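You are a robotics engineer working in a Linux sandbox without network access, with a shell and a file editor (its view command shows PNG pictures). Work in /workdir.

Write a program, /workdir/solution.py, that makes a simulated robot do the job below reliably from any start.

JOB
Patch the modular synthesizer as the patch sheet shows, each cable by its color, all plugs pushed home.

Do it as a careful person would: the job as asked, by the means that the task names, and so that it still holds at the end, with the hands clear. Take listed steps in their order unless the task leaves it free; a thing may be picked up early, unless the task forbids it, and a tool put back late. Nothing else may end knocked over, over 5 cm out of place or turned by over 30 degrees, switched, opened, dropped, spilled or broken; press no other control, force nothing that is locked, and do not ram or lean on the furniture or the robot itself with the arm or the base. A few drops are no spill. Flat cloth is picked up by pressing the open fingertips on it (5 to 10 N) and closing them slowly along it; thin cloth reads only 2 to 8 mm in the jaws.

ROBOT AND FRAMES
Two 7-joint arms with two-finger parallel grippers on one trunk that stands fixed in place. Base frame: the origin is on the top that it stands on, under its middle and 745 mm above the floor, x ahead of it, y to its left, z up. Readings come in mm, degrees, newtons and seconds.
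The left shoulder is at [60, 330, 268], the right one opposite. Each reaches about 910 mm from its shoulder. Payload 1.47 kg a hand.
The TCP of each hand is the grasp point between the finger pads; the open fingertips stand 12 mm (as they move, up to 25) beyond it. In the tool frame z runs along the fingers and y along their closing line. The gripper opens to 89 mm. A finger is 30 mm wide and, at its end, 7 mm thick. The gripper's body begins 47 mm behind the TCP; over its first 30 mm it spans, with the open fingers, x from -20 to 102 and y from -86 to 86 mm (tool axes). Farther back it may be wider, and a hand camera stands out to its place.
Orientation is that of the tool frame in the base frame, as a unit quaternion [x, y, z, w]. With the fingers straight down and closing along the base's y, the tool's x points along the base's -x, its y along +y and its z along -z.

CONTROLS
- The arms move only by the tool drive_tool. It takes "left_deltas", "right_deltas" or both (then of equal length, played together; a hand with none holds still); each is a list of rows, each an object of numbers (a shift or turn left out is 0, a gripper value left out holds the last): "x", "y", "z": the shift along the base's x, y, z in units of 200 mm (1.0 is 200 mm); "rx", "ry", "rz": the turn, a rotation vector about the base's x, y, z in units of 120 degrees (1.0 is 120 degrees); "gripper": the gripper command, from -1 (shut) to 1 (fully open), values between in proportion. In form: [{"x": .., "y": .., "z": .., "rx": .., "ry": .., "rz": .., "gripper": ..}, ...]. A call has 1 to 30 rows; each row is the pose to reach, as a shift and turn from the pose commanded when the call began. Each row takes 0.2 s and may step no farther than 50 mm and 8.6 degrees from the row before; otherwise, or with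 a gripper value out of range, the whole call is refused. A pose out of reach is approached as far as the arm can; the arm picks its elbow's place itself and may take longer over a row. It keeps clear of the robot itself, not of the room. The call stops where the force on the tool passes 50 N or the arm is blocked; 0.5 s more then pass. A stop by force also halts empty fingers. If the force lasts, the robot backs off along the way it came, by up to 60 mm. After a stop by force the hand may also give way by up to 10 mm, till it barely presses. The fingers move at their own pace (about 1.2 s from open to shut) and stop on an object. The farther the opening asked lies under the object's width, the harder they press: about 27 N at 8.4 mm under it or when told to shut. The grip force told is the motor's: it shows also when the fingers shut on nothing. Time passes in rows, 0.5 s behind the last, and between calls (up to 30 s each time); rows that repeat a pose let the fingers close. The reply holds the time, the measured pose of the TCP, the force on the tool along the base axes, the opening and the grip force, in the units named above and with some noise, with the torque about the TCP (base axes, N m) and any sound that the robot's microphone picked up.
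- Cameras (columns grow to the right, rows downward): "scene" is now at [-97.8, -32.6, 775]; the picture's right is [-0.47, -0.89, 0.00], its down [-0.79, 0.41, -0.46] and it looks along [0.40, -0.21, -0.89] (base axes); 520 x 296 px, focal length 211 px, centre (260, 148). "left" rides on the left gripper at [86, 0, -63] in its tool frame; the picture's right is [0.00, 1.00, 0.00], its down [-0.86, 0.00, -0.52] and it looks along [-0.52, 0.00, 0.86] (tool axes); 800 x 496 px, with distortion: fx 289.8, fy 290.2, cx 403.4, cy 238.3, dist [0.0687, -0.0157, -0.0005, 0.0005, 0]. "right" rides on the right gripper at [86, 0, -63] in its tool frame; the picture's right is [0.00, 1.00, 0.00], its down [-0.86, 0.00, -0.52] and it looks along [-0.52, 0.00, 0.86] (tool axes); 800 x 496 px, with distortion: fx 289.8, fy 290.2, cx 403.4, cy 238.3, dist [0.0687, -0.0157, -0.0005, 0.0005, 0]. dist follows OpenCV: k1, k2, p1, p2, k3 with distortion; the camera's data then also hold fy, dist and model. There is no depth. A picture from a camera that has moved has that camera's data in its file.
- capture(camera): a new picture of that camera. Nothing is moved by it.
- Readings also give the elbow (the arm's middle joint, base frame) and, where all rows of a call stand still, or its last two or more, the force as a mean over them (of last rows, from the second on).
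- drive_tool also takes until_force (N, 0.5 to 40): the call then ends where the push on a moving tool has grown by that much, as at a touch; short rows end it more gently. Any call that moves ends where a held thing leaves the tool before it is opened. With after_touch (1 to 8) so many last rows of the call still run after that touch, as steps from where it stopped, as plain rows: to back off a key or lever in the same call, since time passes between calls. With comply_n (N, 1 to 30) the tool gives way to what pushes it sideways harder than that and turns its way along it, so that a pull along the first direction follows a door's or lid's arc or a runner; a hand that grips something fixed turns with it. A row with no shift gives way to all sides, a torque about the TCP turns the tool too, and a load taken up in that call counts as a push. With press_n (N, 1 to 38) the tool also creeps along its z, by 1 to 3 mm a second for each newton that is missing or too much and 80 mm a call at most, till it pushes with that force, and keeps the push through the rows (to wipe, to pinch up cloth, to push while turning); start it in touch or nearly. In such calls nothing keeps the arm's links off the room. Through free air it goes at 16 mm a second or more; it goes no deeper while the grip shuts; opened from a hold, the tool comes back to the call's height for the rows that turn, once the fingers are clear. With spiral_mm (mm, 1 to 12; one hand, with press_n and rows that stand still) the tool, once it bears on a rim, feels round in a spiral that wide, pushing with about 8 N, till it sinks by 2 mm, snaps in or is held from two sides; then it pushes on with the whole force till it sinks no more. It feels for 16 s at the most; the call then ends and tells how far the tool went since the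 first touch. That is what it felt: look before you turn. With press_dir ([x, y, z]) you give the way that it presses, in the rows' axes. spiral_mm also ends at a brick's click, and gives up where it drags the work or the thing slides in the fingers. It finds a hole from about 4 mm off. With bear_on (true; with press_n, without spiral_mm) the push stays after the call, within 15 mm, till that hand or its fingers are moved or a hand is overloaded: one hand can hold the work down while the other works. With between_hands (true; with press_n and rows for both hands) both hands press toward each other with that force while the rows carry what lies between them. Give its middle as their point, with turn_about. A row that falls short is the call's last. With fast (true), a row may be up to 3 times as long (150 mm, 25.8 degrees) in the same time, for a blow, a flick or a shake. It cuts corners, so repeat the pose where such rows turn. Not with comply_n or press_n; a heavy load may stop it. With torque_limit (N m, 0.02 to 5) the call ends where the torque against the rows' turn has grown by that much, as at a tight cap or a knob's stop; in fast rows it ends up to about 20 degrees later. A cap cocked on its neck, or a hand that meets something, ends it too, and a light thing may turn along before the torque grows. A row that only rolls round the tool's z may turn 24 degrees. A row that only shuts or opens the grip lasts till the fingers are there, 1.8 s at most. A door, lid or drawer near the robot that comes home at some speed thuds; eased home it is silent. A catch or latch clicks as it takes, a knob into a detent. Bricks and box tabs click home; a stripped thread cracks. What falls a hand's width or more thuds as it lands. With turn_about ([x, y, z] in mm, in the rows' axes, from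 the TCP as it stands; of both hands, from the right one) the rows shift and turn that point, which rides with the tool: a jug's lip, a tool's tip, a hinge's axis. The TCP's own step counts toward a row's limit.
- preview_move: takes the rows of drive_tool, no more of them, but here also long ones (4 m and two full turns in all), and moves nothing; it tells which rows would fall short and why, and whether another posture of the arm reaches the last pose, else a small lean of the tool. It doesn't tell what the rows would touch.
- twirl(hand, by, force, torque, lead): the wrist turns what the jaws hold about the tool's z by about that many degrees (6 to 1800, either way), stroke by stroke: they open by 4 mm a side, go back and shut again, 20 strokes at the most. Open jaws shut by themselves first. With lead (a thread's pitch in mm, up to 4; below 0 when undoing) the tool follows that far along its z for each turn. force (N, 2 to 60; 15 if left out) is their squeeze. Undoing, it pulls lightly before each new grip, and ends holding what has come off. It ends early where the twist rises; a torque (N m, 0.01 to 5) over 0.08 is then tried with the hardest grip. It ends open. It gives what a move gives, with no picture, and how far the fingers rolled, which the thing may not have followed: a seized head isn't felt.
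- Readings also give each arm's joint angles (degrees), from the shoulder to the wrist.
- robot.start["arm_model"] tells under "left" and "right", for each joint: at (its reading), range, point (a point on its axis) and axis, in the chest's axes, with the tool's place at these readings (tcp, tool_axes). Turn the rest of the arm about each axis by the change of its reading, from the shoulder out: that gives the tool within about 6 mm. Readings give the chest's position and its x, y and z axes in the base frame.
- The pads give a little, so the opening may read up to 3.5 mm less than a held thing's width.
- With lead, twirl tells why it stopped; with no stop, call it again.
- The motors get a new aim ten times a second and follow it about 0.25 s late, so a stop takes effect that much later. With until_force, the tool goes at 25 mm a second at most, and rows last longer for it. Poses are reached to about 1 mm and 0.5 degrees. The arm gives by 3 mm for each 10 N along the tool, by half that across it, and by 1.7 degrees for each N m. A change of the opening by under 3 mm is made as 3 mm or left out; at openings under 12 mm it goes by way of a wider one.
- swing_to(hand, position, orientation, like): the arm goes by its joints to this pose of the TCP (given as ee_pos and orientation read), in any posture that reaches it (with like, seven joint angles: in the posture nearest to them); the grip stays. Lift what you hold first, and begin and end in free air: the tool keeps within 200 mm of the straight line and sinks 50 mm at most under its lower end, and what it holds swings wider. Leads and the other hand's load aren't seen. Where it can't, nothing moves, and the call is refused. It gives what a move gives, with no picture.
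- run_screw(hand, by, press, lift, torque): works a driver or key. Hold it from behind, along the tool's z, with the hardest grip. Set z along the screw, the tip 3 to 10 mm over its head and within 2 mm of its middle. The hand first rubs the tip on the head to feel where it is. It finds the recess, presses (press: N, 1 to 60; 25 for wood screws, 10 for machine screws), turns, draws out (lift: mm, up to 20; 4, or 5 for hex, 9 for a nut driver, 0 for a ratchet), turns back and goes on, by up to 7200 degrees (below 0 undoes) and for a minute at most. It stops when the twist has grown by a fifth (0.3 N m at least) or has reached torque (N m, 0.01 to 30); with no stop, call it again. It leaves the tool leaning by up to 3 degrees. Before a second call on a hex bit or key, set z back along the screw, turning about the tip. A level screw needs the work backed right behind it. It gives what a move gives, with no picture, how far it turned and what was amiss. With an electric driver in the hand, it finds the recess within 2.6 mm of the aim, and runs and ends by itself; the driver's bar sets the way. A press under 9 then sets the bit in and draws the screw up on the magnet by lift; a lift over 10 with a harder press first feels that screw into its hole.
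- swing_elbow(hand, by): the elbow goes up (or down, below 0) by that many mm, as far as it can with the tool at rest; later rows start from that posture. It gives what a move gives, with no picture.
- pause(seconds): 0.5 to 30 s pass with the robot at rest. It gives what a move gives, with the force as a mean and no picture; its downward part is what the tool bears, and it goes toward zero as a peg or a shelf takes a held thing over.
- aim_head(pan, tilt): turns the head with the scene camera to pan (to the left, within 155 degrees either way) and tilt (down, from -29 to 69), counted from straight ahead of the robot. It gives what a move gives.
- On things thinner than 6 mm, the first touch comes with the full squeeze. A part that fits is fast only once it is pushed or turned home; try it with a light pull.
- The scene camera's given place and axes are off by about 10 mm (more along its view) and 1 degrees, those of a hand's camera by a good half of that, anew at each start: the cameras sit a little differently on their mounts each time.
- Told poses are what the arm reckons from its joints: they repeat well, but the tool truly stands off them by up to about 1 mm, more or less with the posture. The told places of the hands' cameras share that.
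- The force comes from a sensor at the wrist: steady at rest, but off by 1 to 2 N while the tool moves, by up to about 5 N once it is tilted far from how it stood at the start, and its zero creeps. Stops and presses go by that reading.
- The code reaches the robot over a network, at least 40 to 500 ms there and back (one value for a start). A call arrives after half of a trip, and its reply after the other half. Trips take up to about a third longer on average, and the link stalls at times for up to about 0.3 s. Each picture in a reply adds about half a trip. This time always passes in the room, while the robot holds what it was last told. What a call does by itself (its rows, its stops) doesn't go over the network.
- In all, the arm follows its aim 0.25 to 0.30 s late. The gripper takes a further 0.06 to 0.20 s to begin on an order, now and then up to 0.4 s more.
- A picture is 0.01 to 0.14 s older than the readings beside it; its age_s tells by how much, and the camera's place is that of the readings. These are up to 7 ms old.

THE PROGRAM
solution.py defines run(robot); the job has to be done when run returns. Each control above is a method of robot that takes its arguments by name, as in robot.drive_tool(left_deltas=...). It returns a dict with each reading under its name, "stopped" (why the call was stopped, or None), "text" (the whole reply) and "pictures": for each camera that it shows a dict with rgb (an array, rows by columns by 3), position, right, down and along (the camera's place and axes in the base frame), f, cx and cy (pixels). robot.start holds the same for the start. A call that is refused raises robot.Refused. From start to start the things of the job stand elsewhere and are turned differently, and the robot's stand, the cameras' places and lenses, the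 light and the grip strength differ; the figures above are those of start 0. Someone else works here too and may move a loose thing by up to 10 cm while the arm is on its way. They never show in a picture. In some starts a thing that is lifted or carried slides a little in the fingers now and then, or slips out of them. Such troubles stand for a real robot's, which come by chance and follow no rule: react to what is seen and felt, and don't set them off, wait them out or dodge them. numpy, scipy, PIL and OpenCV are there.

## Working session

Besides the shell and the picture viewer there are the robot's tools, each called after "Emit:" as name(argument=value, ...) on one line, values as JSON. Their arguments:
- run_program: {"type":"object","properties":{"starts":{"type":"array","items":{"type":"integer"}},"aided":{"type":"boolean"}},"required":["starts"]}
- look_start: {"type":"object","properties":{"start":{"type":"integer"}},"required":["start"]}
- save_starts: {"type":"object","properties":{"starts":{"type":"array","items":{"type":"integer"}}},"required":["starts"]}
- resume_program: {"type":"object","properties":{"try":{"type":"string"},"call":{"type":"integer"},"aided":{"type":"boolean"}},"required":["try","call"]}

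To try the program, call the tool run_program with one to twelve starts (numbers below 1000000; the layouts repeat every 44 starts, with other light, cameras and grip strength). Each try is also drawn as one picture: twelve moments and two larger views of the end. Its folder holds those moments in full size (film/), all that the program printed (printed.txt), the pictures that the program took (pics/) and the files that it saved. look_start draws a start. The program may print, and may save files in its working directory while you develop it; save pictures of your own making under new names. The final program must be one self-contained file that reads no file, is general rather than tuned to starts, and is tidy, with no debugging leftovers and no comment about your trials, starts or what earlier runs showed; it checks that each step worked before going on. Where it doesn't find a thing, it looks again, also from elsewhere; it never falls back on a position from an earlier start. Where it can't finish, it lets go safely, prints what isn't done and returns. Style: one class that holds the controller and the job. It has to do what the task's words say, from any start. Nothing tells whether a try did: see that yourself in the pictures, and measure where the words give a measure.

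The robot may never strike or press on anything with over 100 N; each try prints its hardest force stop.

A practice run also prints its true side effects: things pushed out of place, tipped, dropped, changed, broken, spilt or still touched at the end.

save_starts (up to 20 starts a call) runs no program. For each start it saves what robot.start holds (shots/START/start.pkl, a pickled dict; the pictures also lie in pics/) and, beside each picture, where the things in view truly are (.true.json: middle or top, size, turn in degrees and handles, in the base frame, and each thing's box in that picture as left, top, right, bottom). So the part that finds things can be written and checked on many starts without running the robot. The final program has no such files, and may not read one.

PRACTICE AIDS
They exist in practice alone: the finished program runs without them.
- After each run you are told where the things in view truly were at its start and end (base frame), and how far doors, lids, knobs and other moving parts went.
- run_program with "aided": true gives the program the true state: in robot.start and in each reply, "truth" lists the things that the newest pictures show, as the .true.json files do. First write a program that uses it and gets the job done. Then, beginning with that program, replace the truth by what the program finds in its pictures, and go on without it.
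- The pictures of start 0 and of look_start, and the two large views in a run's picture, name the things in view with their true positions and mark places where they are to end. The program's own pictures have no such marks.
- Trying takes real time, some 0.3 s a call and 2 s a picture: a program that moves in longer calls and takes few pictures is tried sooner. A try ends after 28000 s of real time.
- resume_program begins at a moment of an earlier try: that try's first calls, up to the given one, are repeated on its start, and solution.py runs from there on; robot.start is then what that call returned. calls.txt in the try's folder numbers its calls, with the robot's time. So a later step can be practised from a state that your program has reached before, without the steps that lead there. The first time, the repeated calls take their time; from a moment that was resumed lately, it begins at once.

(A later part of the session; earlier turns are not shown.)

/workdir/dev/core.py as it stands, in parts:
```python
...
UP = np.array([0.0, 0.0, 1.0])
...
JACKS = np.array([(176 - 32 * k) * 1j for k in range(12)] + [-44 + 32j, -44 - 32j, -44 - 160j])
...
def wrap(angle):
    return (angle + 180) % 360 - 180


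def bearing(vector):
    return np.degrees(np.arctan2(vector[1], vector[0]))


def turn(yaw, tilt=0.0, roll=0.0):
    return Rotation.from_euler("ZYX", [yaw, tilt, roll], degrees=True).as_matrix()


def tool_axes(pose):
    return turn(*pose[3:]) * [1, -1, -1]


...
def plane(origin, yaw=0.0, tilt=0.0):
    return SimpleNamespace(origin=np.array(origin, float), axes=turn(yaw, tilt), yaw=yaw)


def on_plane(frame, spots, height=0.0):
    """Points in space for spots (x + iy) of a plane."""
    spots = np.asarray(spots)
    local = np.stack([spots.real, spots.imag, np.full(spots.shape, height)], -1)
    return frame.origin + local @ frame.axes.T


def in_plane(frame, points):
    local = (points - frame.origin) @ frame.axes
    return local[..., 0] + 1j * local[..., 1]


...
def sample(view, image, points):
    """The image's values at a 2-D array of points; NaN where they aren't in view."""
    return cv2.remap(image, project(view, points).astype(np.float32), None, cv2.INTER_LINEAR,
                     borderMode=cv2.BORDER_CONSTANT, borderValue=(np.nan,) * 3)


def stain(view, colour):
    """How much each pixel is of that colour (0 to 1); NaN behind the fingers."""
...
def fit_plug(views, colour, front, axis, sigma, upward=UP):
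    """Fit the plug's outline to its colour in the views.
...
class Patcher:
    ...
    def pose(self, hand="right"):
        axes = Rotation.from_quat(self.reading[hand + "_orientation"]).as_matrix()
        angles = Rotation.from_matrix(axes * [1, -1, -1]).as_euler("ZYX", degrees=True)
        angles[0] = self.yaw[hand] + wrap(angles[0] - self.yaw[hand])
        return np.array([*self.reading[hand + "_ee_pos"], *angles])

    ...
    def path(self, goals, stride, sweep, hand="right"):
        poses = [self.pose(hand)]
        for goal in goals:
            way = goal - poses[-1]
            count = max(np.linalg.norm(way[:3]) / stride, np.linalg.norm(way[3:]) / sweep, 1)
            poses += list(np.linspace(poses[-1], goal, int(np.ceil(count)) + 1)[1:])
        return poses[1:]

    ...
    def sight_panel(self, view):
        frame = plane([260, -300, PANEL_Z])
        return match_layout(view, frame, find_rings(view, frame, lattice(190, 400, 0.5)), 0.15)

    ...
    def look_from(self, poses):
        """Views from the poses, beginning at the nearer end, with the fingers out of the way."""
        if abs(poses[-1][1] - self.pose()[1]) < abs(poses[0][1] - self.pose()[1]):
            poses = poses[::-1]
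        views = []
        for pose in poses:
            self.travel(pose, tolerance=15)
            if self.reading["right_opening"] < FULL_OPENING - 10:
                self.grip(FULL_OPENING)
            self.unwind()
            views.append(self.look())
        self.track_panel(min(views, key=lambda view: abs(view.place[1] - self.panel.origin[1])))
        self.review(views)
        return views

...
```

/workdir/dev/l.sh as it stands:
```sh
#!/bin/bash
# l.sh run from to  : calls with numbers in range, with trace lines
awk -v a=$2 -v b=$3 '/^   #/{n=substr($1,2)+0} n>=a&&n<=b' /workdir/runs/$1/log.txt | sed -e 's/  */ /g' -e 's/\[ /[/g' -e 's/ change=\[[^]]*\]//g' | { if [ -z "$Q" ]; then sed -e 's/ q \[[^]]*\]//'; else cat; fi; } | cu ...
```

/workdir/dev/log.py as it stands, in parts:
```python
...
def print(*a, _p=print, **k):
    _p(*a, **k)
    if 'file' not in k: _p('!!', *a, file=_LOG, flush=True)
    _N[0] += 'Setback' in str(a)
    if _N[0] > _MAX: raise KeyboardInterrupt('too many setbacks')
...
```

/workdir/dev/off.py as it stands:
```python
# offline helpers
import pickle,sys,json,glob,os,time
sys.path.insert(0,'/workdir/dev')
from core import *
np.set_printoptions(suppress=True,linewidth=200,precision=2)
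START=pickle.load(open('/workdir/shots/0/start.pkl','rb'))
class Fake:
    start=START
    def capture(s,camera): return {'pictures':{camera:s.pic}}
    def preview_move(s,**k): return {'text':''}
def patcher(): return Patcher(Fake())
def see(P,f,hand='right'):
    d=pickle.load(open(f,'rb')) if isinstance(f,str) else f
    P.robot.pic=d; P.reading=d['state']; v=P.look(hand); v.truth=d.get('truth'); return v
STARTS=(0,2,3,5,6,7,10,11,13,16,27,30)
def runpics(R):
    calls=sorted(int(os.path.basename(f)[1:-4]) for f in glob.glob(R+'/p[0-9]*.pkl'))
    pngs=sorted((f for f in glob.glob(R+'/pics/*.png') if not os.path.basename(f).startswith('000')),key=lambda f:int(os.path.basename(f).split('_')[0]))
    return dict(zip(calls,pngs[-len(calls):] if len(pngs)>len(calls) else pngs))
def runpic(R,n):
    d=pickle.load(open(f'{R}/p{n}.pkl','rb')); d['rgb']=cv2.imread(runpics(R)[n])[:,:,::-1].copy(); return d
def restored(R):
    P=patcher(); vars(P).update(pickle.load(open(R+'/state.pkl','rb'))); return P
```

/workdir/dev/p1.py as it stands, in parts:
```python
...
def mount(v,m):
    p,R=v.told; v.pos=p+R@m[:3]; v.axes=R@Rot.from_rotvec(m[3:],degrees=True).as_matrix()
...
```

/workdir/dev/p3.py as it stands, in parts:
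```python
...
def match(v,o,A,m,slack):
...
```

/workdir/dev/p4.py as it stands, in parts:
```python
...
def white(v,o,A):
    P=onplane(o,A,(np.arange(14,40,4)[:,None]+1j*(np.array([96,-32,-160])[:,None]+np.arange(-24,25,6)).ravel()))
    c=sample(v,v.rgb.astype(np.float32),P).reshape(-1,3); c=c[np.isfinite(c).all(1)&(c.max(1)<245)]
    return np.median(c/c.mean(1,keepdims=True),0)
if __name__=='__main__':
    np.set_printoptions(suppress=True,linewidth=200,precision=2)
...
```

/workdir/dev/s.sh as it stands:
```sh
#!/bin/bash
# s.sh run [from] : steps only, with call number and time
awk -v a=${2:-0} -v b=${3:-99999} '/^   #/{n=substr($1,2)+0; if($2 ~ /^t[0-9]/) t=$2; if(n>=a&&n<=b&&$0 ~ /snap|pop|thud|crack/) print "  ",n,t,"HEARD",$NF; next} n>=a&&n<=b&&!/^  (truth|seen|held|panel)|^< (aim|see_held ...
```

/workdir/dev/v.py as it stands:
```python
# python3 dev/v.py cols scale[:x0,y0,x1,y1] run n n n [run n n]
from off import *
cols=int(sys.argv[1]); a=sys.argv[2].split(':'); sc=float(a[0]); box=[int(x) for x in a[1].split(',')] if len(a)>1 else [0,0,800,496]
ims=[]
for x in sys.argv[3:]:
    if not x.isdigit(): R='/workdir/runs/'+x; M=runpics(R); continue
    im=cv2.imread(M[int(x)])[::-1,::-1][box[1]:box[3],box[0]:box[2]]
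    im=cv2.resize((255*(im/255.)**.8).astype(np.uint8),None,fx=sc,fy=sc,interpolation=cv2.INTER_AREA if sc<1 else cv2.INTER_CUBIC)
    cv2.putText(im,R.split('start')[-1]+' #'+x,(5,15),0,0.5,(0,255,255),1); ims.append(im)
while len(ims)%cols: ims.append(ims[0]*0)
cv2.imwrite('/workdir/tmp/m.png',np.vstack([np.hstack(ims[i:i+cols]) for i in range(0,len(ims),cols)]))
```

View /workdir/tmp/m.png

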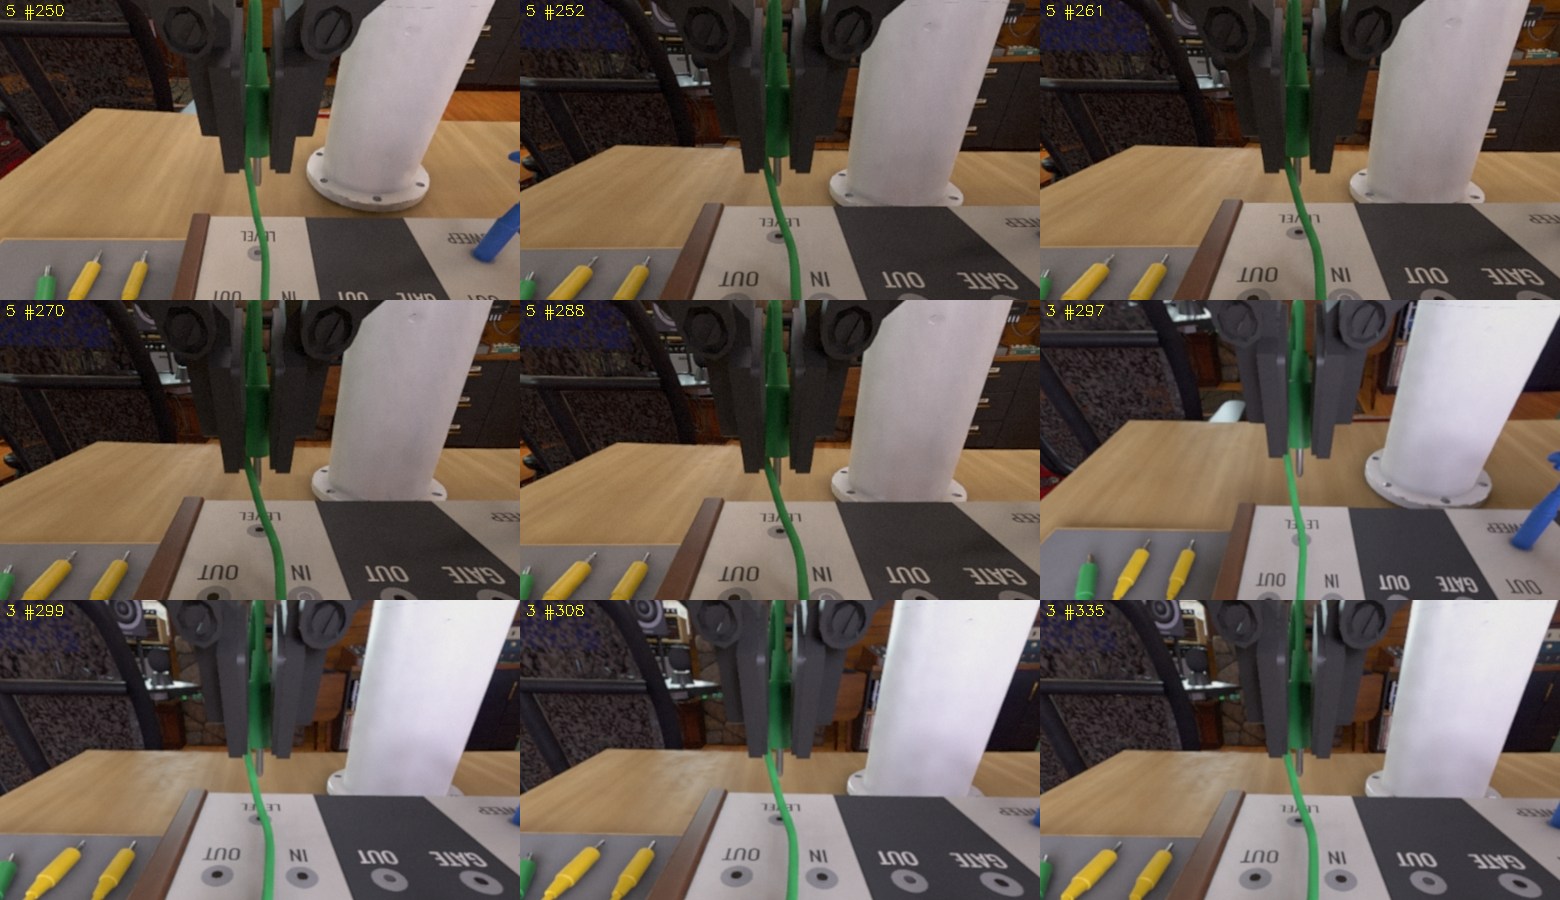

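```bash
cd /workdir && python3 dev/v.py 3 0.68 015_start3 343 345 347 015_start5 296 298 300 015_start2 374 376 378; W=200 dev/l.sh 015_start2 366 389 | cut -c1-190;  W=200 dev/l.sh 015_start5 301 308
```

```text
 #366 PIC 85 right
< see_held {colour=green front=[236.3 -423.3 92.4] axis=[-0.0, 0.004, -1.0] views=1 quality=0.2098076}
 truth [([234.0, -423.0, 115.0], 58.0, 180), ([295.0, -258.0, 59.0], 134.0, 90)]
< aim [235.4 -423.6 54.9]
< cover (100, 27)
 #367 t676 r3 [253.4 -424. 103.4] [-2.4 30.2 -0.2] F [0.3 1.1 -0.1] o 9.6 
 #368 t695 r3 [254.3 -425. 85.3] [-1. 30. 0.1] F [0.5 4.1 7. ] o 9.6 {'press_n': 9, 'press_dir': [0, 0, -1], 'spiral_mm': 4} 
 #369 t697 r1 [254. -424.9 85.4] [-1. 30. -0.] F [0.1 1.2 0. ] o 19.6 
 #370 t698 r1 [254.1 -424.9 85.4] [-1. 30. -0.] F [0. 1.2 -0.1] o 19.6 
 #371 t699 r4 [266.1 -425.7 134.6] [-2. 29.9 -0.1] F [-0.1 1.3 -0.3] o 19.6 
> advance (green)
 #372 t701 r7 [280.3 -314.1 185.3] [-0.2 0.3 -0.1] F [0.1 0.6 -0.3] o 19.6 
 #373 t703 r1 [280.2 -314.5 185.2] [-0.3 0.2 -0.1] F [0.2 0.4 -0.5] o 88.8 
 #374 PIC 86 right
 #375 t705 r5 [327.9 -249.1 199.4] [-0.2 0. 0.2] F [-0.1 0.5 -0.7] o 88.8 
 #376 PIC 87 right
 #377 t707 r4 [285.1 -184.7 185.5] [0.2 -0.2 -0.1] F [0.2 0.5 -0.3] o 88.8 
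 #378 PIC 88 right
< pick_out ({colour=green front=[304.3 -256.2 58.6] axis=[0.84, 0.542, 0.0] views=3 quality=0.9312281})
 truth [([237.0, -412.0, 61.0], -12.0, 100), ([297.0, -260.0, 59.0], 123.0, 90)]
 #379 t712 r7 [291.1 -43.5 270.2] [0.2 0.1 0.2] F [0.1 0.5 -0.5] o 88.8 
 #380 PIC 89 right
 #381 t714 r9 [280.3 -313.5 269.3] [-0. 0.3 -0.1] F [0.1 0.7 -0.4] o 88.8 
 #382 PIC 90 right
 #383 t717 r9 [279.8 -563.7 270.1] [-0.1 -0.3 -0.2] F [0.2 0.8 -0.3] o 88.8 
 #384 PIC 91 right
< overview 
 seen {'red': -13, 'yellow': -256, 'green': -100, 'blue': 152, 'pink': 257}
< plan_station {tip=6.0-324.0j way=1.0+0.0j floor=9.00 jack=14 cost=28.00}
> draw_out (9)
 #385 t720 r1 [279.9 -563.3 270. ] [-0.1 -0.3 -0.2] F [0.2 0.9 -0.3] o 24.0 
 #386 t722 r8 [270. -425.2 138.5] [-2.4 28.1 0.2] F [0. 1.1 -0.1] o 24.0 
 #387 t724 r5 [268.9 -424.7 92.1] [-2.2 27.8 -0.2] F [-0.2 1.4 0.1] o 24.0 {'until_force': 6} 
 #388 t726 r4 [247.7 -425.2 93.3] [-2.5 28.1 0.3] F [0.3 1.2 0.2] o 24.0 {'until_force': 6} 
 #389 t727 r1 [247.6 -425.2 93.2] [-2.5 28.1 0.3] F [0.3 1.3 0.1] o 0.0 
!! Setback: the green plug isn't in the fingers.
> release ()
 #302 t589 r1 [330.8 -656.7 184.5] [0.5 0.2 0. ] F [0.1 -0.5 -1. ] o 31.9 
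 #303 t594 r22 [280.4 -596.9 230.4] [-137. -0.1 0.1] F [0.6 -0.2 -0.7] o 31.9 
 #304 t597 r13 [255.6 -565.4 71.2] [-150.7 -59.9 -0.7] F [0.2 0.5 -0.6] o 31.9 
 #305 PIC 62 right
 #306 t599 r1 [255.2 -565.4 71.6] [-150.8 -59.8 -0.7] F [0.1 0.5 -0.6] o 18.7 
 #307 t600 r2 [255. -565.8 47. ] [-150.5 -60.3 -0.2] F [0.1 0.6 -0.7] o 18.7 
 #308 t602 r10 [255.6 -566.3 41.9] [-151.3 -59.8 0.7] F [0.1 0.3 -0.3] o 18.7 {'until_force': 3.0} STOP 6 the force on the tool changed by as much as was asked; the commanded pose now lies on the row'
!! Setback: something lies beside the green plug.
> release ()
```

View /workdir/tmp/m.png

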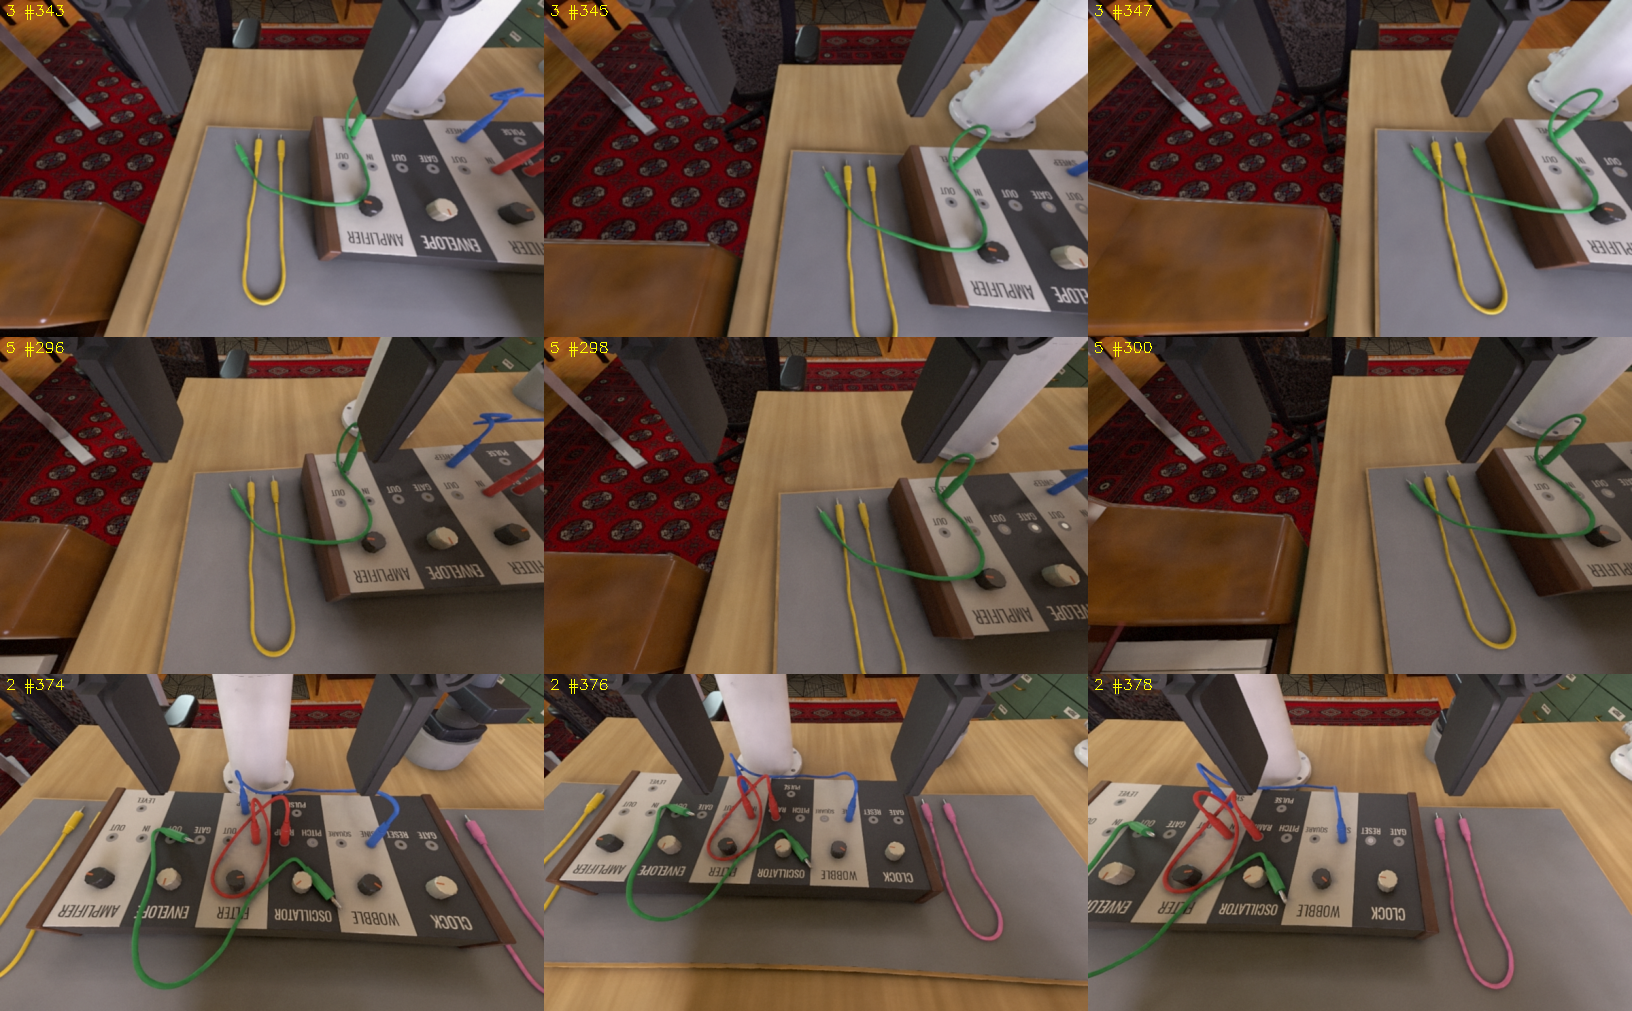

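```bash
cd /workdir && W=150 dev/l.sh 015_start5 523 533 | cut -c1-150;  W=150 dev/l.sh 015_start5 564 614 | sed -e 's/ o [0-9.]* *$/ &/' | cut -c1-130; python3 - <<'EOF'
import sys; sys.path.insert(0,'dev')
from off import *
for r in (0,3,5):
    R=f'runs/015_start{r}'
    try: P=restored(R); print(r,P.panel.origin,P.panel.yaw,P.plugged)
    except Exception as e: print(e)
EOF
python3 dev/v.py 3 0.68 015_start5 528 530 582 610 612 614
```

```text
 #523 t1088 r2 [385.2 -571.4 505.4] [4.4 -0.1 0.1] F [0.7 -0.2 -1.3] o 9.7 
 #524 t1091 r9 [384.4 -571.6 400.1] [4.2 -0. 0.2] F [0.4 -0.5 -1.4] o 9.7 
 #525 t1096 r22 [521.1 -495.9 200.8] [4.2 0.4 -0.3] F [0.5 -0.7 -1.3] o 9.7 
 #526 t1098 r4 [515.3 -444.2 185. ] [4.2 -0. 0.2] F [0.9 -0.7 -1. ] o 9.7 
> plug_in (10)
 #527 t1101 r16 [293. -416.4 154.3] [4.1 17.7 -0.1] F [0.6 -0.3 -1.1] o 9.7 
 #528 PIC 119 right
 #529 t1103 r3 [293.1 -415. 124.2] [3.9 29.8 -0.2] F [0.5 0.1 -0.8] o 9.7 
 #530 PIC 120 right
< see_held {colour=yellow front=[273.3 -417.4 97.9] axis=[0.01, -0.017, -1.0] views=1 quality=0.7791019}
 truth [([333.0, -558.0, 14.0], 150.0, 90), ([273.0, -417.0, 106.0], 103.0, 18)]
< aim [272.8 -417.4 55.1]
< cover (0, 0)
 #531 t1105 r3 [292.5 -416. 99.1] [4.4 30.6 0.1] F [0.3 0. -1.2] o 9.7 
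 #532 t1115 r3 [289.1 -417.7 86. ] [4.1 33.1 0.3] F [0.1 0.5 -0.2] o 9.7 {'press_n': 9, 'press_dir': [0, 0, -1], 'spiral_mm': 4} STOP 3 it sank and be
 #533 t1116 r1 [289.3 -417.7 86. ] [4.1 33.1 0.3] F [0.5 0.2 -0.9] o 19.6 
 #564 t1177 r1 [292.4 -319.6 84.2] [3.8 49.4 -0. ] F [0.1 0.2 -0.9]  o 24.4 
 #565 t1180 r7 [299.2 -318.9 158.6] [4. 28.2 0.1] F [0.4 -0.2 -0.9]  o 24.4 
 #566 t1182 r5 [298.7 -318.9 113.2] [4. 28.2 0.1] F [0.7 0.1 -0.9] o 24.4 {'until_force': 6} 
 #567 t1184 r4 [277.1 -320.2 112.4] [4.4 27.6 -0.2] F [0.7 0.2 -1.3] o 24.4 {'until_force': 6} 
 #568 t1185 r1 [277.3 -320.1 112.3] [4.4 27.6 -0.2] F [0.9 0.4 -0.8]  o 6.4 
 #569 t1186 r1 [277.7 -320.2 112.4] [4.4 27.8 -0.2] F [-0.6 0. 4.6]  o 6.4 
 #570 t1187 r1 [278.5 -320.1 112.3] [4.4 27.9 -0.2] F [-1.2 -0.1 7.5]  o 6.4 
 #571 t1188 r1 [278.7 -320.3 112. ] [4.5 27.9 -0.1] F [-1.6 0.4 13. ]  o 6.4 
 #572 t1188 r1 [279.4 -320.5 111.6] [4.5 27.9 -0.3] F [-2.3 -0.7 18.4]  o 6.4 
 #573 t1189 r1 [280. -320.1 111.4] [4.6 28. -0.2] F [-4. -0.5 24.6]  o 6.4 
 #574 t1190 r1 [279.9 -320.1 111.3] [4.6 27.9 -0.2] F [-3.5 0.1 27.4]  o 6.4 
 #575 t1191 r1 [280.1 -320.2 110.3] [4.6 27.9 -0.2] F [-4.1 -0.1 30.8]  o 6.4 
 #576 t1192 r1 [280.4 -320. 108.5] [4.6 27.8 -0.2] F [-2.9 -0.6 30. ]  o 6.8 
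 #577 t1193 r1 [279. -320.4 103. ] [4.6 27.7 -0.2] F [-0.9 0.4 20.5] o 7.3 snap
 #578 t1194 r1 [278.2 -320.5 103.1] [4.4 27.3 -0.2] F [2.8 0.7 6.2]  o 7.3 
 #579 t1195 r1 [278.2 -320.5 103.1] [4.5 27.3 -0.1] F [0.6 -0.1 -1. ]  o 18.7 
 #580 t1197 r4 [286.3 -319.6 152.4] [4.6 27.6 0.1] F [0.6 0.3 -0.9]  o 18.7 
 #581 t1198 r1 [290.5 -319.5 149.3] [3.9 35. -0.3] F [0.4 0.3 -0.9]  o 18.7 
 #582 PIC 127 right
< check_seat {colour=yellow front=[265.5 -322.3 54.7] axis=[-0.001, 0.003, -1.0] views=1 quality=0.94189984}
 truth [([268.0, -322.0, 65.0], -61.0, 1), ([272.0, -417.0, 59.0], 91.0, 90)]
> advance (yellow)
> push_home (10)
 #583 t1199 r1 [290.6 -319.5 149.2] [4.1 35.3 -0. ] F [0.4 0.3 -0.8]  o 24.0 
 #584 t1201 r5 [306. -414.9 159. ] [4. 28. -0.1] F [0.5 0.1 -1. ]  o 24.0 
 #585 t1203 r5 [305.9 -414.9 112.5] [4.5 28. -0.1] F [0.4 -0.1 -0.7] o 24.0 {'until_force': 6} 
 #586 t1205 r4 [284.4 -416.2 113.3] [4. 27.9 -0.1] F [0.3 -0.2 -0.8] o 24.0 {'until_force': 6} 
 #587 t1206 r1 [284.5 -416.1 113.2] [4. 27.9 -0.1] F [0.3 -0.3 -0.7]  o 0.0 
 #588 t1207 r1 [284.8 -416.3 111.6] [4. 27.9 -0.1] F [0.3 -0.1 -1. ]  o 0.0 
 #589 t1208 r1 [284.6 -416.3 109.5] [4. 27.9 -0.1] F [0.5 -0.2 -0.7]  o 0.0 
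 #590 t1209 r1 [284.8 -416.3 107.4] [4. 28. -0.1] F [0.2 0. -0.9]  o 0.0 
 #591 t1209 r1 [284.7 -416.2 105.4] [4. 27.9 -0.1] F [0.6 0.2 -1. ]  o 0.0 
 #592 t1210 r1 [284.7 -416.5 103.3] [4. 27.9 -0.1] F [0.5 0. -0.8]  o 0.0 
 #593 t1211 r1 [284.6 -416.2 101.3] [4. 27.9 -0.1] F [0.6 -0.4 -0.9]  o 0.0 
 #594 t1212 r1 [284.8 -416.3 100.1] [4. 27.9 -0.1] F [0.4 -0.1 -0.6]  o 0.0 
 #595 t1213 r1 [284.9 -416.2 97.6] [4. 27.9 -0.1] F [0.5 0.1 -1. ]  o 0.0 
 #596 t1214 r1 [285. -416.2 95.3] [4. 27.9 -0.1] F [0.6 -0.2 -0.9]  o 0.0 
 #597 t1214 r1 [285.1 -416.4 93.4] [4. 27.9 -0.1] F [0.7 -0.4 -0.9]  o 0.0 
 #598 t1215 r1 [285.2 -416.5 92.2] [4. 27.9 -0.1] F [0.8 0. -0.9]  o 0.0 
 #599 t1216 r1 [285.6 -416.6 90.4] [4. 27.9 -0.1] F [1.2 -0.3 0.9]  o 0.0 
 #600 t1217 r1 [287.1 -416.3 89.1] [4. 27.7 -0.1] F [1.6 0.2 2.9]  o 0.0 
 #601 t1218 r1 [287.2 -416.6 88.7] [4.1 27.8 -0.2] F [0.4 0.7 7.1]  o 0.0 
 #602 t1219 r1 [288.4 -416.7 87.8] [4.1 27.7 -0. ] F [0.4 0.9 11.3]  o 0.0 
 #603 t1220 r1 [289.1 -416.1 87.5] [4.1 27.6 -0.1] F [0.9 0.9 14.9]  o 0.0 
 #604 t1221 r1 [290.2 -415.7 87. ] [4.1 27.4 -0.1] F [1.5 1.9 17.7]  o 0.0 
 #605 t1222 r1 [291.6 -416. 86.3] [4.1 27.4 -0.1] F [2. 2.5 21.5]  o 0.0 
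 #606 t1222 r1 [290.1 -415.4 86.6] [4. 27.4 -0.2] F [3.4 0.4 7.3]  o 0.0 
 #607 t1224 r1 [290.3 -415.3 87.9] [4.1 27.3 -0.2] F [0.5 0.2 -0.2]  o 18.7 
 #608 t1226 r4 [296.9 -414.6 136. ] [4.2 27.7 0.1] F [0.4 -0.2 -0.9]  o 18.7 
 #609 t1227 r1 [298. -414.9 149.7] [4.1 34.9 -0. ] F [0.2 -0.2 -1. ]  o 18.7 
 #610 PIC 128 right
 #611 t1228 r1 [295. -387.3 149.5] [4. 35.1 -0.2] F [0.1 -0.1 -0.8]  o 18.7 
 #612 PIC 129 right
 #613 t1229 r2 [299.6 -444.3 149.9] [4.3 35.4 0.2] F [0.3 -0.1 -0.6]  o 18.7 
 #614 PIC 130 right
< check_seat {colour=yellow front=[272.4 -416. 57.6] axis=[-0.0, 0.001, -1.0] views=1 quality=0.36517447}
 truth [([267.0, -322.0, 65.0], -61.0, 1), ([266.0, -414.0, 59.0], 89.0, 90)]
> advance (yellow)
> push_home (10)
0 [ 250.88 -299.62   55.36] 1.6787242409057277 {7: 'yellow'}
3 [ 259.2  -311.19   54.38] -1.1443604209524751 {2: 'blue'}
5 [ 261.95 -273.51   55.1 ] 4.20285772211076 {2: 'blue', 5: 'red', 6: 'red', 14: 'green', 10: 'yellow', 7: 'yellow'}
```

View /workdir/tmp/m.png

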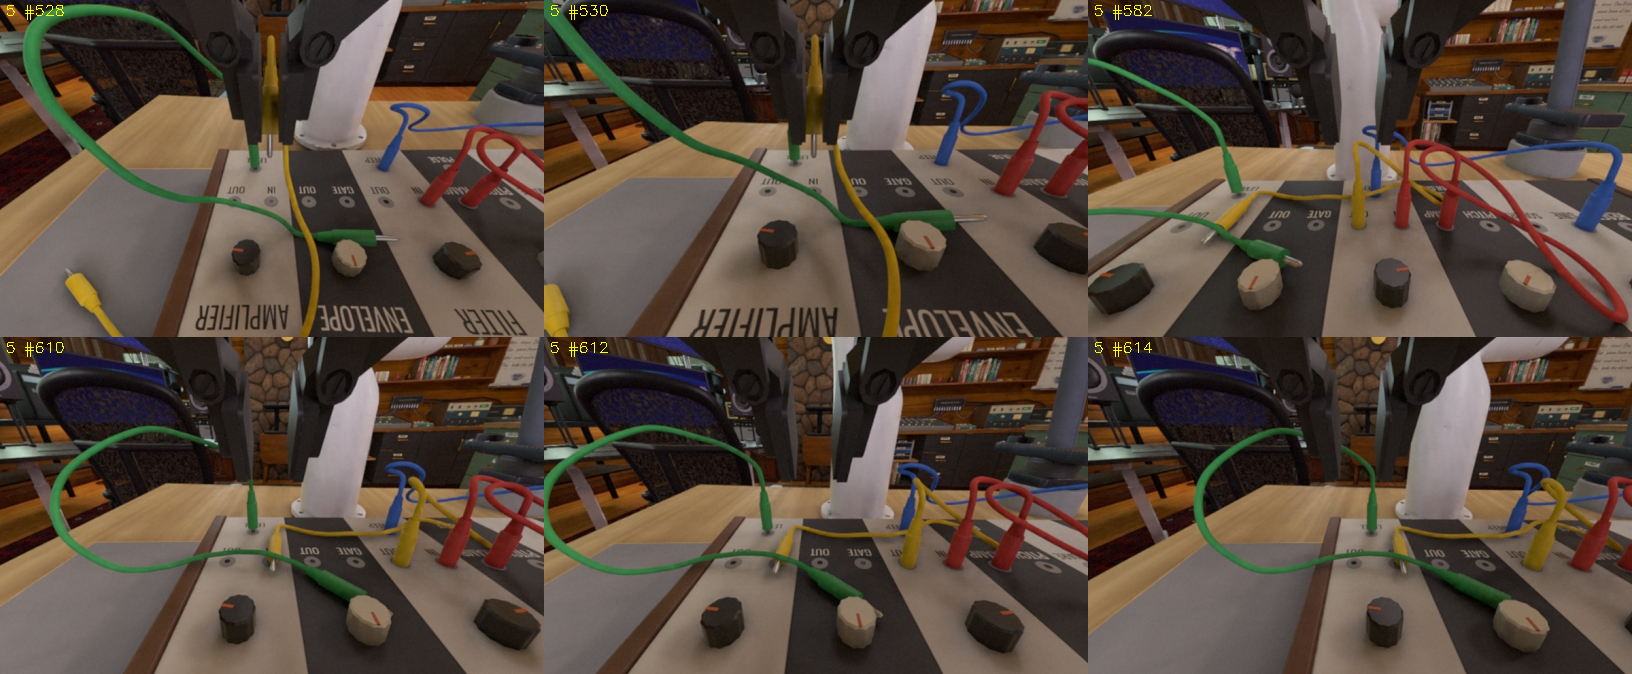

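```bash
cd /workdir/dev && cat > t4.py <<'EOF'
from off import *
import re
def setup(R):
    L=open(R+'/log.txt').read(); P=patcher()
    m=re.search(r'panel \{origin=\[(.*?)\] yaw=(.*?)\} mount (\[.*?\]) white (\[.*?\])',L)
    P.panel=plane([float(x) for x in m[1].split()],float(m[2])); P.mount['right']=np.array(eval(m[3])); P.white['right']=np.array(eval(m[4]))
    P.sheet=plane([560,-200,160]); P.patch={'red': [5, 6], 'yellow': [7, 10], 'green': [9, 14], 'blue': [2, 13], 'pink': [0, 8]}
    return P,L
def vec(s): return np.array([float(x) for x in s.replace(',',' ').split()])
def lays(R):
    P,L=setup(R)
    for m in re.finditer(r'> lay_out .*?tip=(\S+) way=(\S+) floor=(\S+) jack=(\d+).*?< pick_out \((.*?)\)\n',L,re.S):
        tip,way,floor,jack=complex(m[1]),complex(m[2]),float(m[3]),int(m[4])
        span=((JACKS[jack]-tip)/way).imag; side=np.sign(span); out=[]
        for p in re.finditer(r'colour=(\w+) front=\[(.*?)\] axis=\[(.*?)\]',m[5]):
            f,a=vec(p[2]),vec(p[3]); d=(in_plane(P.panel,f-13*a)-tip)/way
            out.append(f'{p[1]} along {d.real:.0f} aside {d.imag*side:.0f} twist {side*wrap(bearing(-a)-P.panel.yaw-np.angle(way,True)):.0f} z {f[2]-13*a[2]-5-floor:.1f}')
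        print(R[-7:],tip,int(way.real),floor,jack,'span',span,out)
if __name__=='__main__':
  for r in (0,2,3,5): lays(f'/workdir/runs/015_start{r}')
  for r in (0,3,5):
    R=f'/workdir/runs/015_start{r}'; P,L=setup(R); M=runpics(R); bad=[]; low=[]
    for n in sorted(M):
        if n<225 or n>560: continue
        d=runpic(R,n); v=see(P,d); lay=P.sight_panel(v)
        if lay and len(lay.found)>=4 and lay.score>=9:
            s=in_plane(P.panel,on_plane(lay.frame,lay.shift))
            if abs(s)>4: bad.append((n,int(s.real),int(s.imag),len(lay.found),round(lay.score)))
        if d['state']['right_opening']>80 and n>280:
            for j,c in ((2,'blue'),(13,'blue'),(5,'red'),(6,'red')):
                b=on_plane(P.panel,JACKS[j])+np.arange(10,26,2)[None,:,None]*UP
                sh=sample(v,stain(v,c),b).mean()
                if sh<0.5: low.append((n,j,round(float(sh),1)))
    print(r,'jumps',bad,'\n low',low)
EOF
time python3 t4.py
```

```text
_start0 (-48-156j) 1 54.8 13 span 124.0 ['blue along 13 aside 15 twist 7 z -0.2']
_start0 (-39-126j) 1 54.8 5 span 142.0 ['red along 7 aside 8 twist 1 z 0.5']
_start0 (-57-324j) 1 9.0 14 span 164.0 []
_start0 (-39+60j) 1 54.8 9 span -172.0 ['green along 45 aside 148 twist 25 z -0.7', 'green along 84 aside -24 twist -159 z 0.1']
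_start0 (6-324j) 1 9.0 14 span 164.0 ['yellow along -60 aside 48 twist -1 z 0.8', 'yellow along -60 aside 79 twist -0 z 0.4']
_start0 (-39+144j) 1 54.8 7 span -192.0 ['yellow along 8 aside -5 twist 20 z -1.3']
_start2 (-48-156j) 1 54.8 13 span 124.0 ['blue along 14 aside 8 twist 13 z -1.3']
_start2 (-39-126j) 1 54.8 5 span 142.0 ['red along 8 aside 18 twist -8 z -1.1']
_start2 (-57-324j) 1 9.0 14 span 164.0 ['green along 13 aside 15 twist -28 z 1.4', 'green along 11 aside 35 twist -178 z 5.5']
_start2 (-21+66j) 1 54.8 9 span -178.0 ['green along 73 aside 16 twist 145 z -1.2']
_start3 (-48-156j) 1 54.8 13 span 124.0 ['blue along 8 aside -10 twist 25 z -0.9']
_start3 (-39-132j) 1 54.8 5 span 148.0 ['red along 5 aside -5 twist 13 z -2.0']
_start3 (-39-72j) 1 54.8 5 span 88.0 ['red along 32 aside -32 twist -8 z -1.5']
_start3 (-57-324j) 1 9.0 14 span 164.0 ['green along 13 aside 22 twist 27 z 0.1', 'green along 10 aside 165 twist 127 z 55.2']
_start3 (6-324j) 1 9.0 14 span 164.0 ['green along -29 aside 12 twist 17 z 0.2']
_start3 (6-318j) 1 9.0 9 span 206.0 ['green along 55 aside 100 twist 153 z 0.5']
_start3 (6-324j) 1 9.0 14 span 164.0 ['green along 105 aside 16 twist 118 z -0.3']
_start3 (-21+78j) 1 54.8 9 span -190.0 ['green along 16 aside -15 twist 86 z 0.7']
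_start3 (87-324j) -1 9.0 14 span -164.0 ['green along 1 aside 28 twist -40 z 0.0', 'green along 137 aside 168 twist 49 z 54.2']
_start3 (-75-336j) 1 9.0 14 span 176.0 ['yellow along 20 aside 91 twist -0 z -1.2']
_start5 (-48-162j) 1 54.8 13 span 130.0 ['blue along 3 aside -8 twist 27 z -0.6']
_start5 (-39-132j) 1 54.8 5 span 148.0 ['red along 1 aside -2 twist 10 z -1.1']
_start5 (-57-324j) 1 9.0 14 span 164.0 ['green along 13 aside 26 twist 25 z 1.3']
_start5 (-30+72j) 1 54.8 9 span -184.0 ['green along 38 aside -17 twist 31 z 1.1']
_start5 (6-324j) 1 9.0 14 span 164.0 ['green along 59 aside 39 twist 60 z 3.4', 'green along -62 aside 37 twist 165 z 4.7']
_start5 (-48-66j) 1 54.8 14 span -94.0 ['green along 19 aside 24 twist -140 z 0.8']
_start5 (-66-336j) 1 9.0 14 span 176.0 ['yellow along 13 aside 92 twist -1 z 0.3', 'yellow along 13 aside 58 twist 1 z -0.7']
_start5 (51-306j) 1 9.0 10 span 162.0 ['yellow along -1 aside 20 twist 56 z 0.3']
0 jumps [(251, 0, -127, 5, 11), (253, 0, -127, 4, 9), (278, 0, -126, 6, 13), (284, 0, -127, 6, 13), (286, 0, -127, 5, 11), (300, 0, -127, 5, 12), (338, 0, -126, 5, 11), (348, 0, -127, 6, 13), (389, 0, -127, 6, 12), (399, 0, -127, 6, 13), (440, 0, -127, 5, 11), (450, 0, -127, 5, 12), (491, 0, -127, 6, 12), (556, 0, -127, 6, 11)] 
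 low [(282, 13, 0.5), (308, 13, 0.5), (312, 13, 0.1), (358, 13, 0.4), (360, 13, 0.4), (364, 13, 0.1), (409, 13, 0.4), (411, 13, 0.4), (415, 13, 0.1), (460, 13, 0.4), (462, 13, 0.4), (466, 13, 0.1), (522, 13, 0.0), (524, 13, 0.4), (534, 13, 0.1), (536, 13, 0.3)]
3 jumps [(299, 0, -127, 5, 10), (308, 0, -128, 5, 10), (317, 0, -127, 5, 10), (326, 0, -127, 5, 10), (335, -1, -127, 5, 10), (343, 0, -128, 6, 13), (349, 0, -128, 4, 10), (359, 0, -128, 6, 13), (389, 0, -128, 8, 15), (391, 0, -128, 5, 11), (393, 0, -128, 4, 9), (403, 0, -129, 7, 14), (433, 0, -128, 7, 13), (435, 0, -128, 7, 14), (476, 0, -128, 6, 12), (478, 0, -128, 5, 10), (530, 0, -128, 6, 10), (538, 0, -127, 5, 12), (544, 0, -128, 4, 11), (554, 0, -128, 6, 13)] 
 low [(353, 13, 0.2), (387, 13, 0.2), (427, 13, 0.2), (472, 13, 0.1), (509, 13, 0.2), (511, 13, 0.1), (548, 13, 0.2)]
5 jumps [(357, 0, -128, 8, 14), (388, 0, -127, 6, 11), (409, 0, -127, 5, 12), (417, 0, -127, 6, 12), (419, 0, -127, 4, 9), (436, 0, -127, 6, 12), (438, 0, -127, 4, 9), (530, 0, -127, 4, 10)] 
 low [(413, 13, 0.5)]
real	1m25.964s
user	1m17.486s
sys	0m9.148s
```

```bash
cd /workdir && dev/s.sh 015_start3 140 215 | cut -c1-160; cd dev; cat > t5.py <<'EOF'
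from t4 import *
res=[]
for r in (0,2,3,5):
    R=f'/workdir/runs/015_start{r}'; P,L=setup(R); held=None; n=None; k=0
    for line in L.split('\n'):
        if m:=re.match(r'  held \{colour=(\w+) front=\[(.*?)\] axis=\[(.*?)\]',line): held=(m[1],vec(m[2]),vec(m[3])); k=0
        if line.startswith('> draw_out'): held=None
        if m:=re.match(r'   #(\d+) PIC',line): n=int(m[1])
        if line.startswith('< see_held') and held and k==0:
            k=1; d=runpic(R,n); v=see(P,d); pose=P.pose(); A=tool_axes(pose); c=held[0]
            t=[t for t in v.truth if t['name']==c+' synth plug' and t['centre'][2]>90]
            if not t: continue
            t=t[0]; out=[]
            for dt,dx,dz in ((0,0,0),(10,0,0),(-10,0,0),(0,4,0),(0,0,4)):
                f,a=pose[:3]+A@held[1],A@held[2]; mid=f-14*a+[dx,0,dz]; a=turn(0,dt)@a; f=mid+14*a
                p=fit_plug([v],c,f,a,[5,2,4,1,10],upward=A[:,0])
                tip=p.front+14*p.axis; cen=p.front-10.2*p.axis
                out.append(f'{np.degrees(np.arcsin(p.axis[0])):5.1f} ({cen[0]-t["centre"][0]:4.1f},{cen[2]-t["centre"][2]:4.1f})')
            print(r,n,c[:3],'tilt',t['tilt'],f'q{p.quality:.2f}',' | '.join(out))
EOF
python3 t5.py
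```

```text
143 t280 < pick_out ({red [201.4 37.8 13. ] [-1.0, 0.031, 0.0] 3 q0.98}, {red [200.6 3.7 11.6] [-0.996, 0.021, -0.081] 3 q0.96})
143 t280 > take (30, 30, 0, False))
160 t339 > plug_in (5)
169 t356 > advance (red)
176 t365 < pick_out ({red [209.5 -449.9 56.2] [-0.973, -0.193, -0.124] 3 q0.89})
182 t376 < plan_station {tip=-39.0-72.0j way=1.0+0.0j floor=54.80 jack=5 cost=28.61}
182 t376 > draw_out (5)
193 t419 > plug_in (5)
202 t442 > advance (red)
209 t451 < pick_out ({red [236.7 -412.6 58.3] [-0.986, 0.165, 0.0] 3 q0.97})
209 t451 > take (30, 30, 16, False))
0 50 blu tilt 1 q0.97  -1.2 (-0.2, 0.1) |  -9.9 (-0.6,-0.0) |   9.4 ( 0.8, 0.2) |   0.8 ( 2.5, 1.0) |  -1.8 ( 0.6, 0.5)
0 80 blu tilt 5 q0.98   1.9 (-3.0,-0.4) |  -8.3 (-3.6,-0.6) |  13.6 (-1.8,-0.4) |   5.2 (-0.4, 0.4) |   2.2 (-2.2,-0.1)
0 150 red tilt 5 q0.87   1.9 (-1.8, 0.0) |  -8.8 (-2.3,-0.1) |  13.2 (-0.8,-0.0) |   5.1 ( 0.3, 0.5) |   1.7 (-1.0, 0.4)
0 180 red tilt 1 q0.98   0.4 (-2.7,-0.3) |  -9.4 (-3.1,-0.5) |  11.6 (-1.4,-0.2) |   2.7 (-0.2, 0.4) |   0.2 (-2.5,-0.3)
0 258 gre tilt 1 q0.72  -0.3 (-0.6, 0.0) |  -7.6 (-1.2,-0.1) |   9.2 ( 0.4, 0.1) |   1.4 ( 1.8, 0.7) |  -0.9 ( 0.1, 0.3)
0 512 gre tilt 173 q0.74  -0.1 ( 0.3,-12.5) | -12.1 ( 1.7,-11.5) |   4.4 ( 0.6,-12.9) |   0.8 ( 2.9,-12.0) |  -1.0 ( 0.4,-12.1)
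0 556 gre tilt 13 q0.87   4.6 (-4.5,-1.1) |  -5.3 (-5.4,-1.3) |  13.2 (-3.4,-1.1) |   9.6 (-2.7,-0.9) |   4.2 (-3.6,-0.7)
0 595 yel tilt 1 q0.98   0.8 (-2.4,-0.8) |  -9.3 (-2.8,-0.9) |  12.3 (-1.3,-0.8) |   2.8 ( 0.3,-0.0) |   0.4 (-2.2,-0.7)
2 50 blu tilt 1 q0.86   3.9 (-3.5,-1.3) |  -3.8 (-5.0,-1.7) |  14.2 (-2.0,-1.4) |   9.4 (-0.9,-0.8) |   3.5 (-2.7,-0.9)
2 89 blu tilt 1 q0.98   1.7 (-3.0, 0.1) |  -7.0 (-3.8,-0.1) |  11.2 (-1.6, 0.2) |   3.9 (-1.3, 0.4) |   1.7 (-2.3, 0.4)
2 155 red tilt 1 q0.86  -0.2 ( 0.1, 0.0) |  -8.7 (-0.9,-0.2) |   6.8 ( 1.5, 0.3) |  -0.6 ( 4.0, 1.2) |  -2.5 ( 2.8, 1.0)
2 185 red tilt 1 q0.84   4.4 (-4.1,-0.8) |  -2.5 (-6.3,-1.4) |  17.2 (-3.4,-1.5) |  11.9 (-2.6,-0.9) |   9.0 (-4.6,-1.2)
2 268 gre tilt 1 q0.70  -0.7 ( 0.2, 0.8) |  -7.2 (-0.8, 0.6) |   8.4 ( 0.7, 0.6) |  -0.4 ( 3.4, 1.7) |  -2.2 ( 2.3, 1.6)
2 330 gre tilt 179 q0.25   0.2 ( 2.2,-13.0) |  -9.8 ( 1.5,-12.9) |  10.2 ( 2.8,-12.9) |   0.2 ( 6.2,-13.0) |   0.2 ( 2.2,-9.0)
3 62 blu tilt 1 q0.93   2.8 (-2.8,-1.0) |  -4.5 (-5.0,-1.6) |  14.7 (-2.2,-1.5) |  10.4 (-1.6,-1.2) |   2.8 (-2.6,-0.9)
3 92 blu tilt 1 q0.94   2.4 (-2.1,-0.3) |  -7.8 (-3.1,-0.5) |  11.3 (-0.8,-0.3) |   7.6 (-0.4,-0.1) |   2.5 (-2.1,-0.3)
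3 164 red tilt 2 q0.95   3.2 (-3.9,-1.2) |  -4.9 (-5.2,-1.5) |  13.7 (-2.2,-1.3) |  10.5 (-2.0,-1.1) |   2.7 (-3.2,-0.9)
3 227 red tilt 2 q0.89   3.7 (-5.8,-1.2) |  -5.1 (-7.2,-1.5) |  18.6 (-5.0,-1.5) |  11.5 (-4.0,-1.2) |   3.9 (-5.7,-1.2)
3 299 gre tilt 3 q0.82  -1.5 ( 0.2,-0.1) |  -8.0 (-1.0,-0.4) |   6.8 ( 1.1,-0.2) |  -0.8 ( 3.5, 0.7) |  -3.3 ( 2.4, 0.6)
3 497 gre tilt 18 q0.89  23.8 (-4.8,-1.0) |  16.3 (-6.0,-1.8) |  31.9 (-3.5,-0.3) |  26.1 (-2.3,-0.2) |  25.3 (-4.0,-0.6)
5 50 blu tilt 1 q0.96   5.0 (-5.8,-0.9) |  -2.9 (-6.7,-1.1) |  15.6 (-4.0,-0.8) |  11.5 (-3.8,-0.6) |   5.2 (-5.7,-0.9)
5 80 blu tilt 6 q0.90   1.6 (-2.7, 0.4) |  -8.3 (-3.2, 0.3) |  12.8 (-2.5, 0.0) |   3.6 (-1.0, 0.8) |   0.1 (-0.9, 1.1)
5 149 red tilt 6 q0.97   5.2 (-5.7,-1.1) |  -2.3 (-6.3,-1.2) |  15.8 (-4.0,-1.0) |  11.1 (-3.6,-0.6) |   5.0 (-5.0,-0.7)
5 179 red tilt 1 q0.91   4.5 (-5.9,-0.6) |  -4.2 (-6.5,-0.7) |  14.8 (-4.3,-0.5) |  10.8 (-4.1,-0.3) |   4.6 (-5.8,-0.6)
5 252 gre tilt 1 q0.79  -0.6 ( 0.3, 1.3) |  -6.4 (-0.8, 1.0) |   7.5 ( 1.2, 1.4) |   0.2 ( 3.7, 2.3) |  -2.1 ( 1.5, 1.8)
5 458 gre tilt 12 q0.89  16.9 (-5.1,-1.5) |   6.6 (-6.7,-1.6) |  24.1 (-3.6,-0.8) |  19.4 (-2.4,-0.7) |  16.5 (-4.3,-1.1)
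5 530 yel tilt 18 q0.81   5.7 (-6.8,-0.2) |   5.5 (-7.8,-0.4) |  17.7 (-5.1,-0.1) |  12.4 (-4.5, 0.3) |   5.7 (-6.5,-0.0)
5 560 yel tilt 21 q0.83  31.9 (-8.8,-1.6) |  20.2 (-9.9,-2.6) |  38.8 (-6.7,-0.6) |  34.3 (-6.3,-0.7) |  33.0 (-7.8,-1.1)
```

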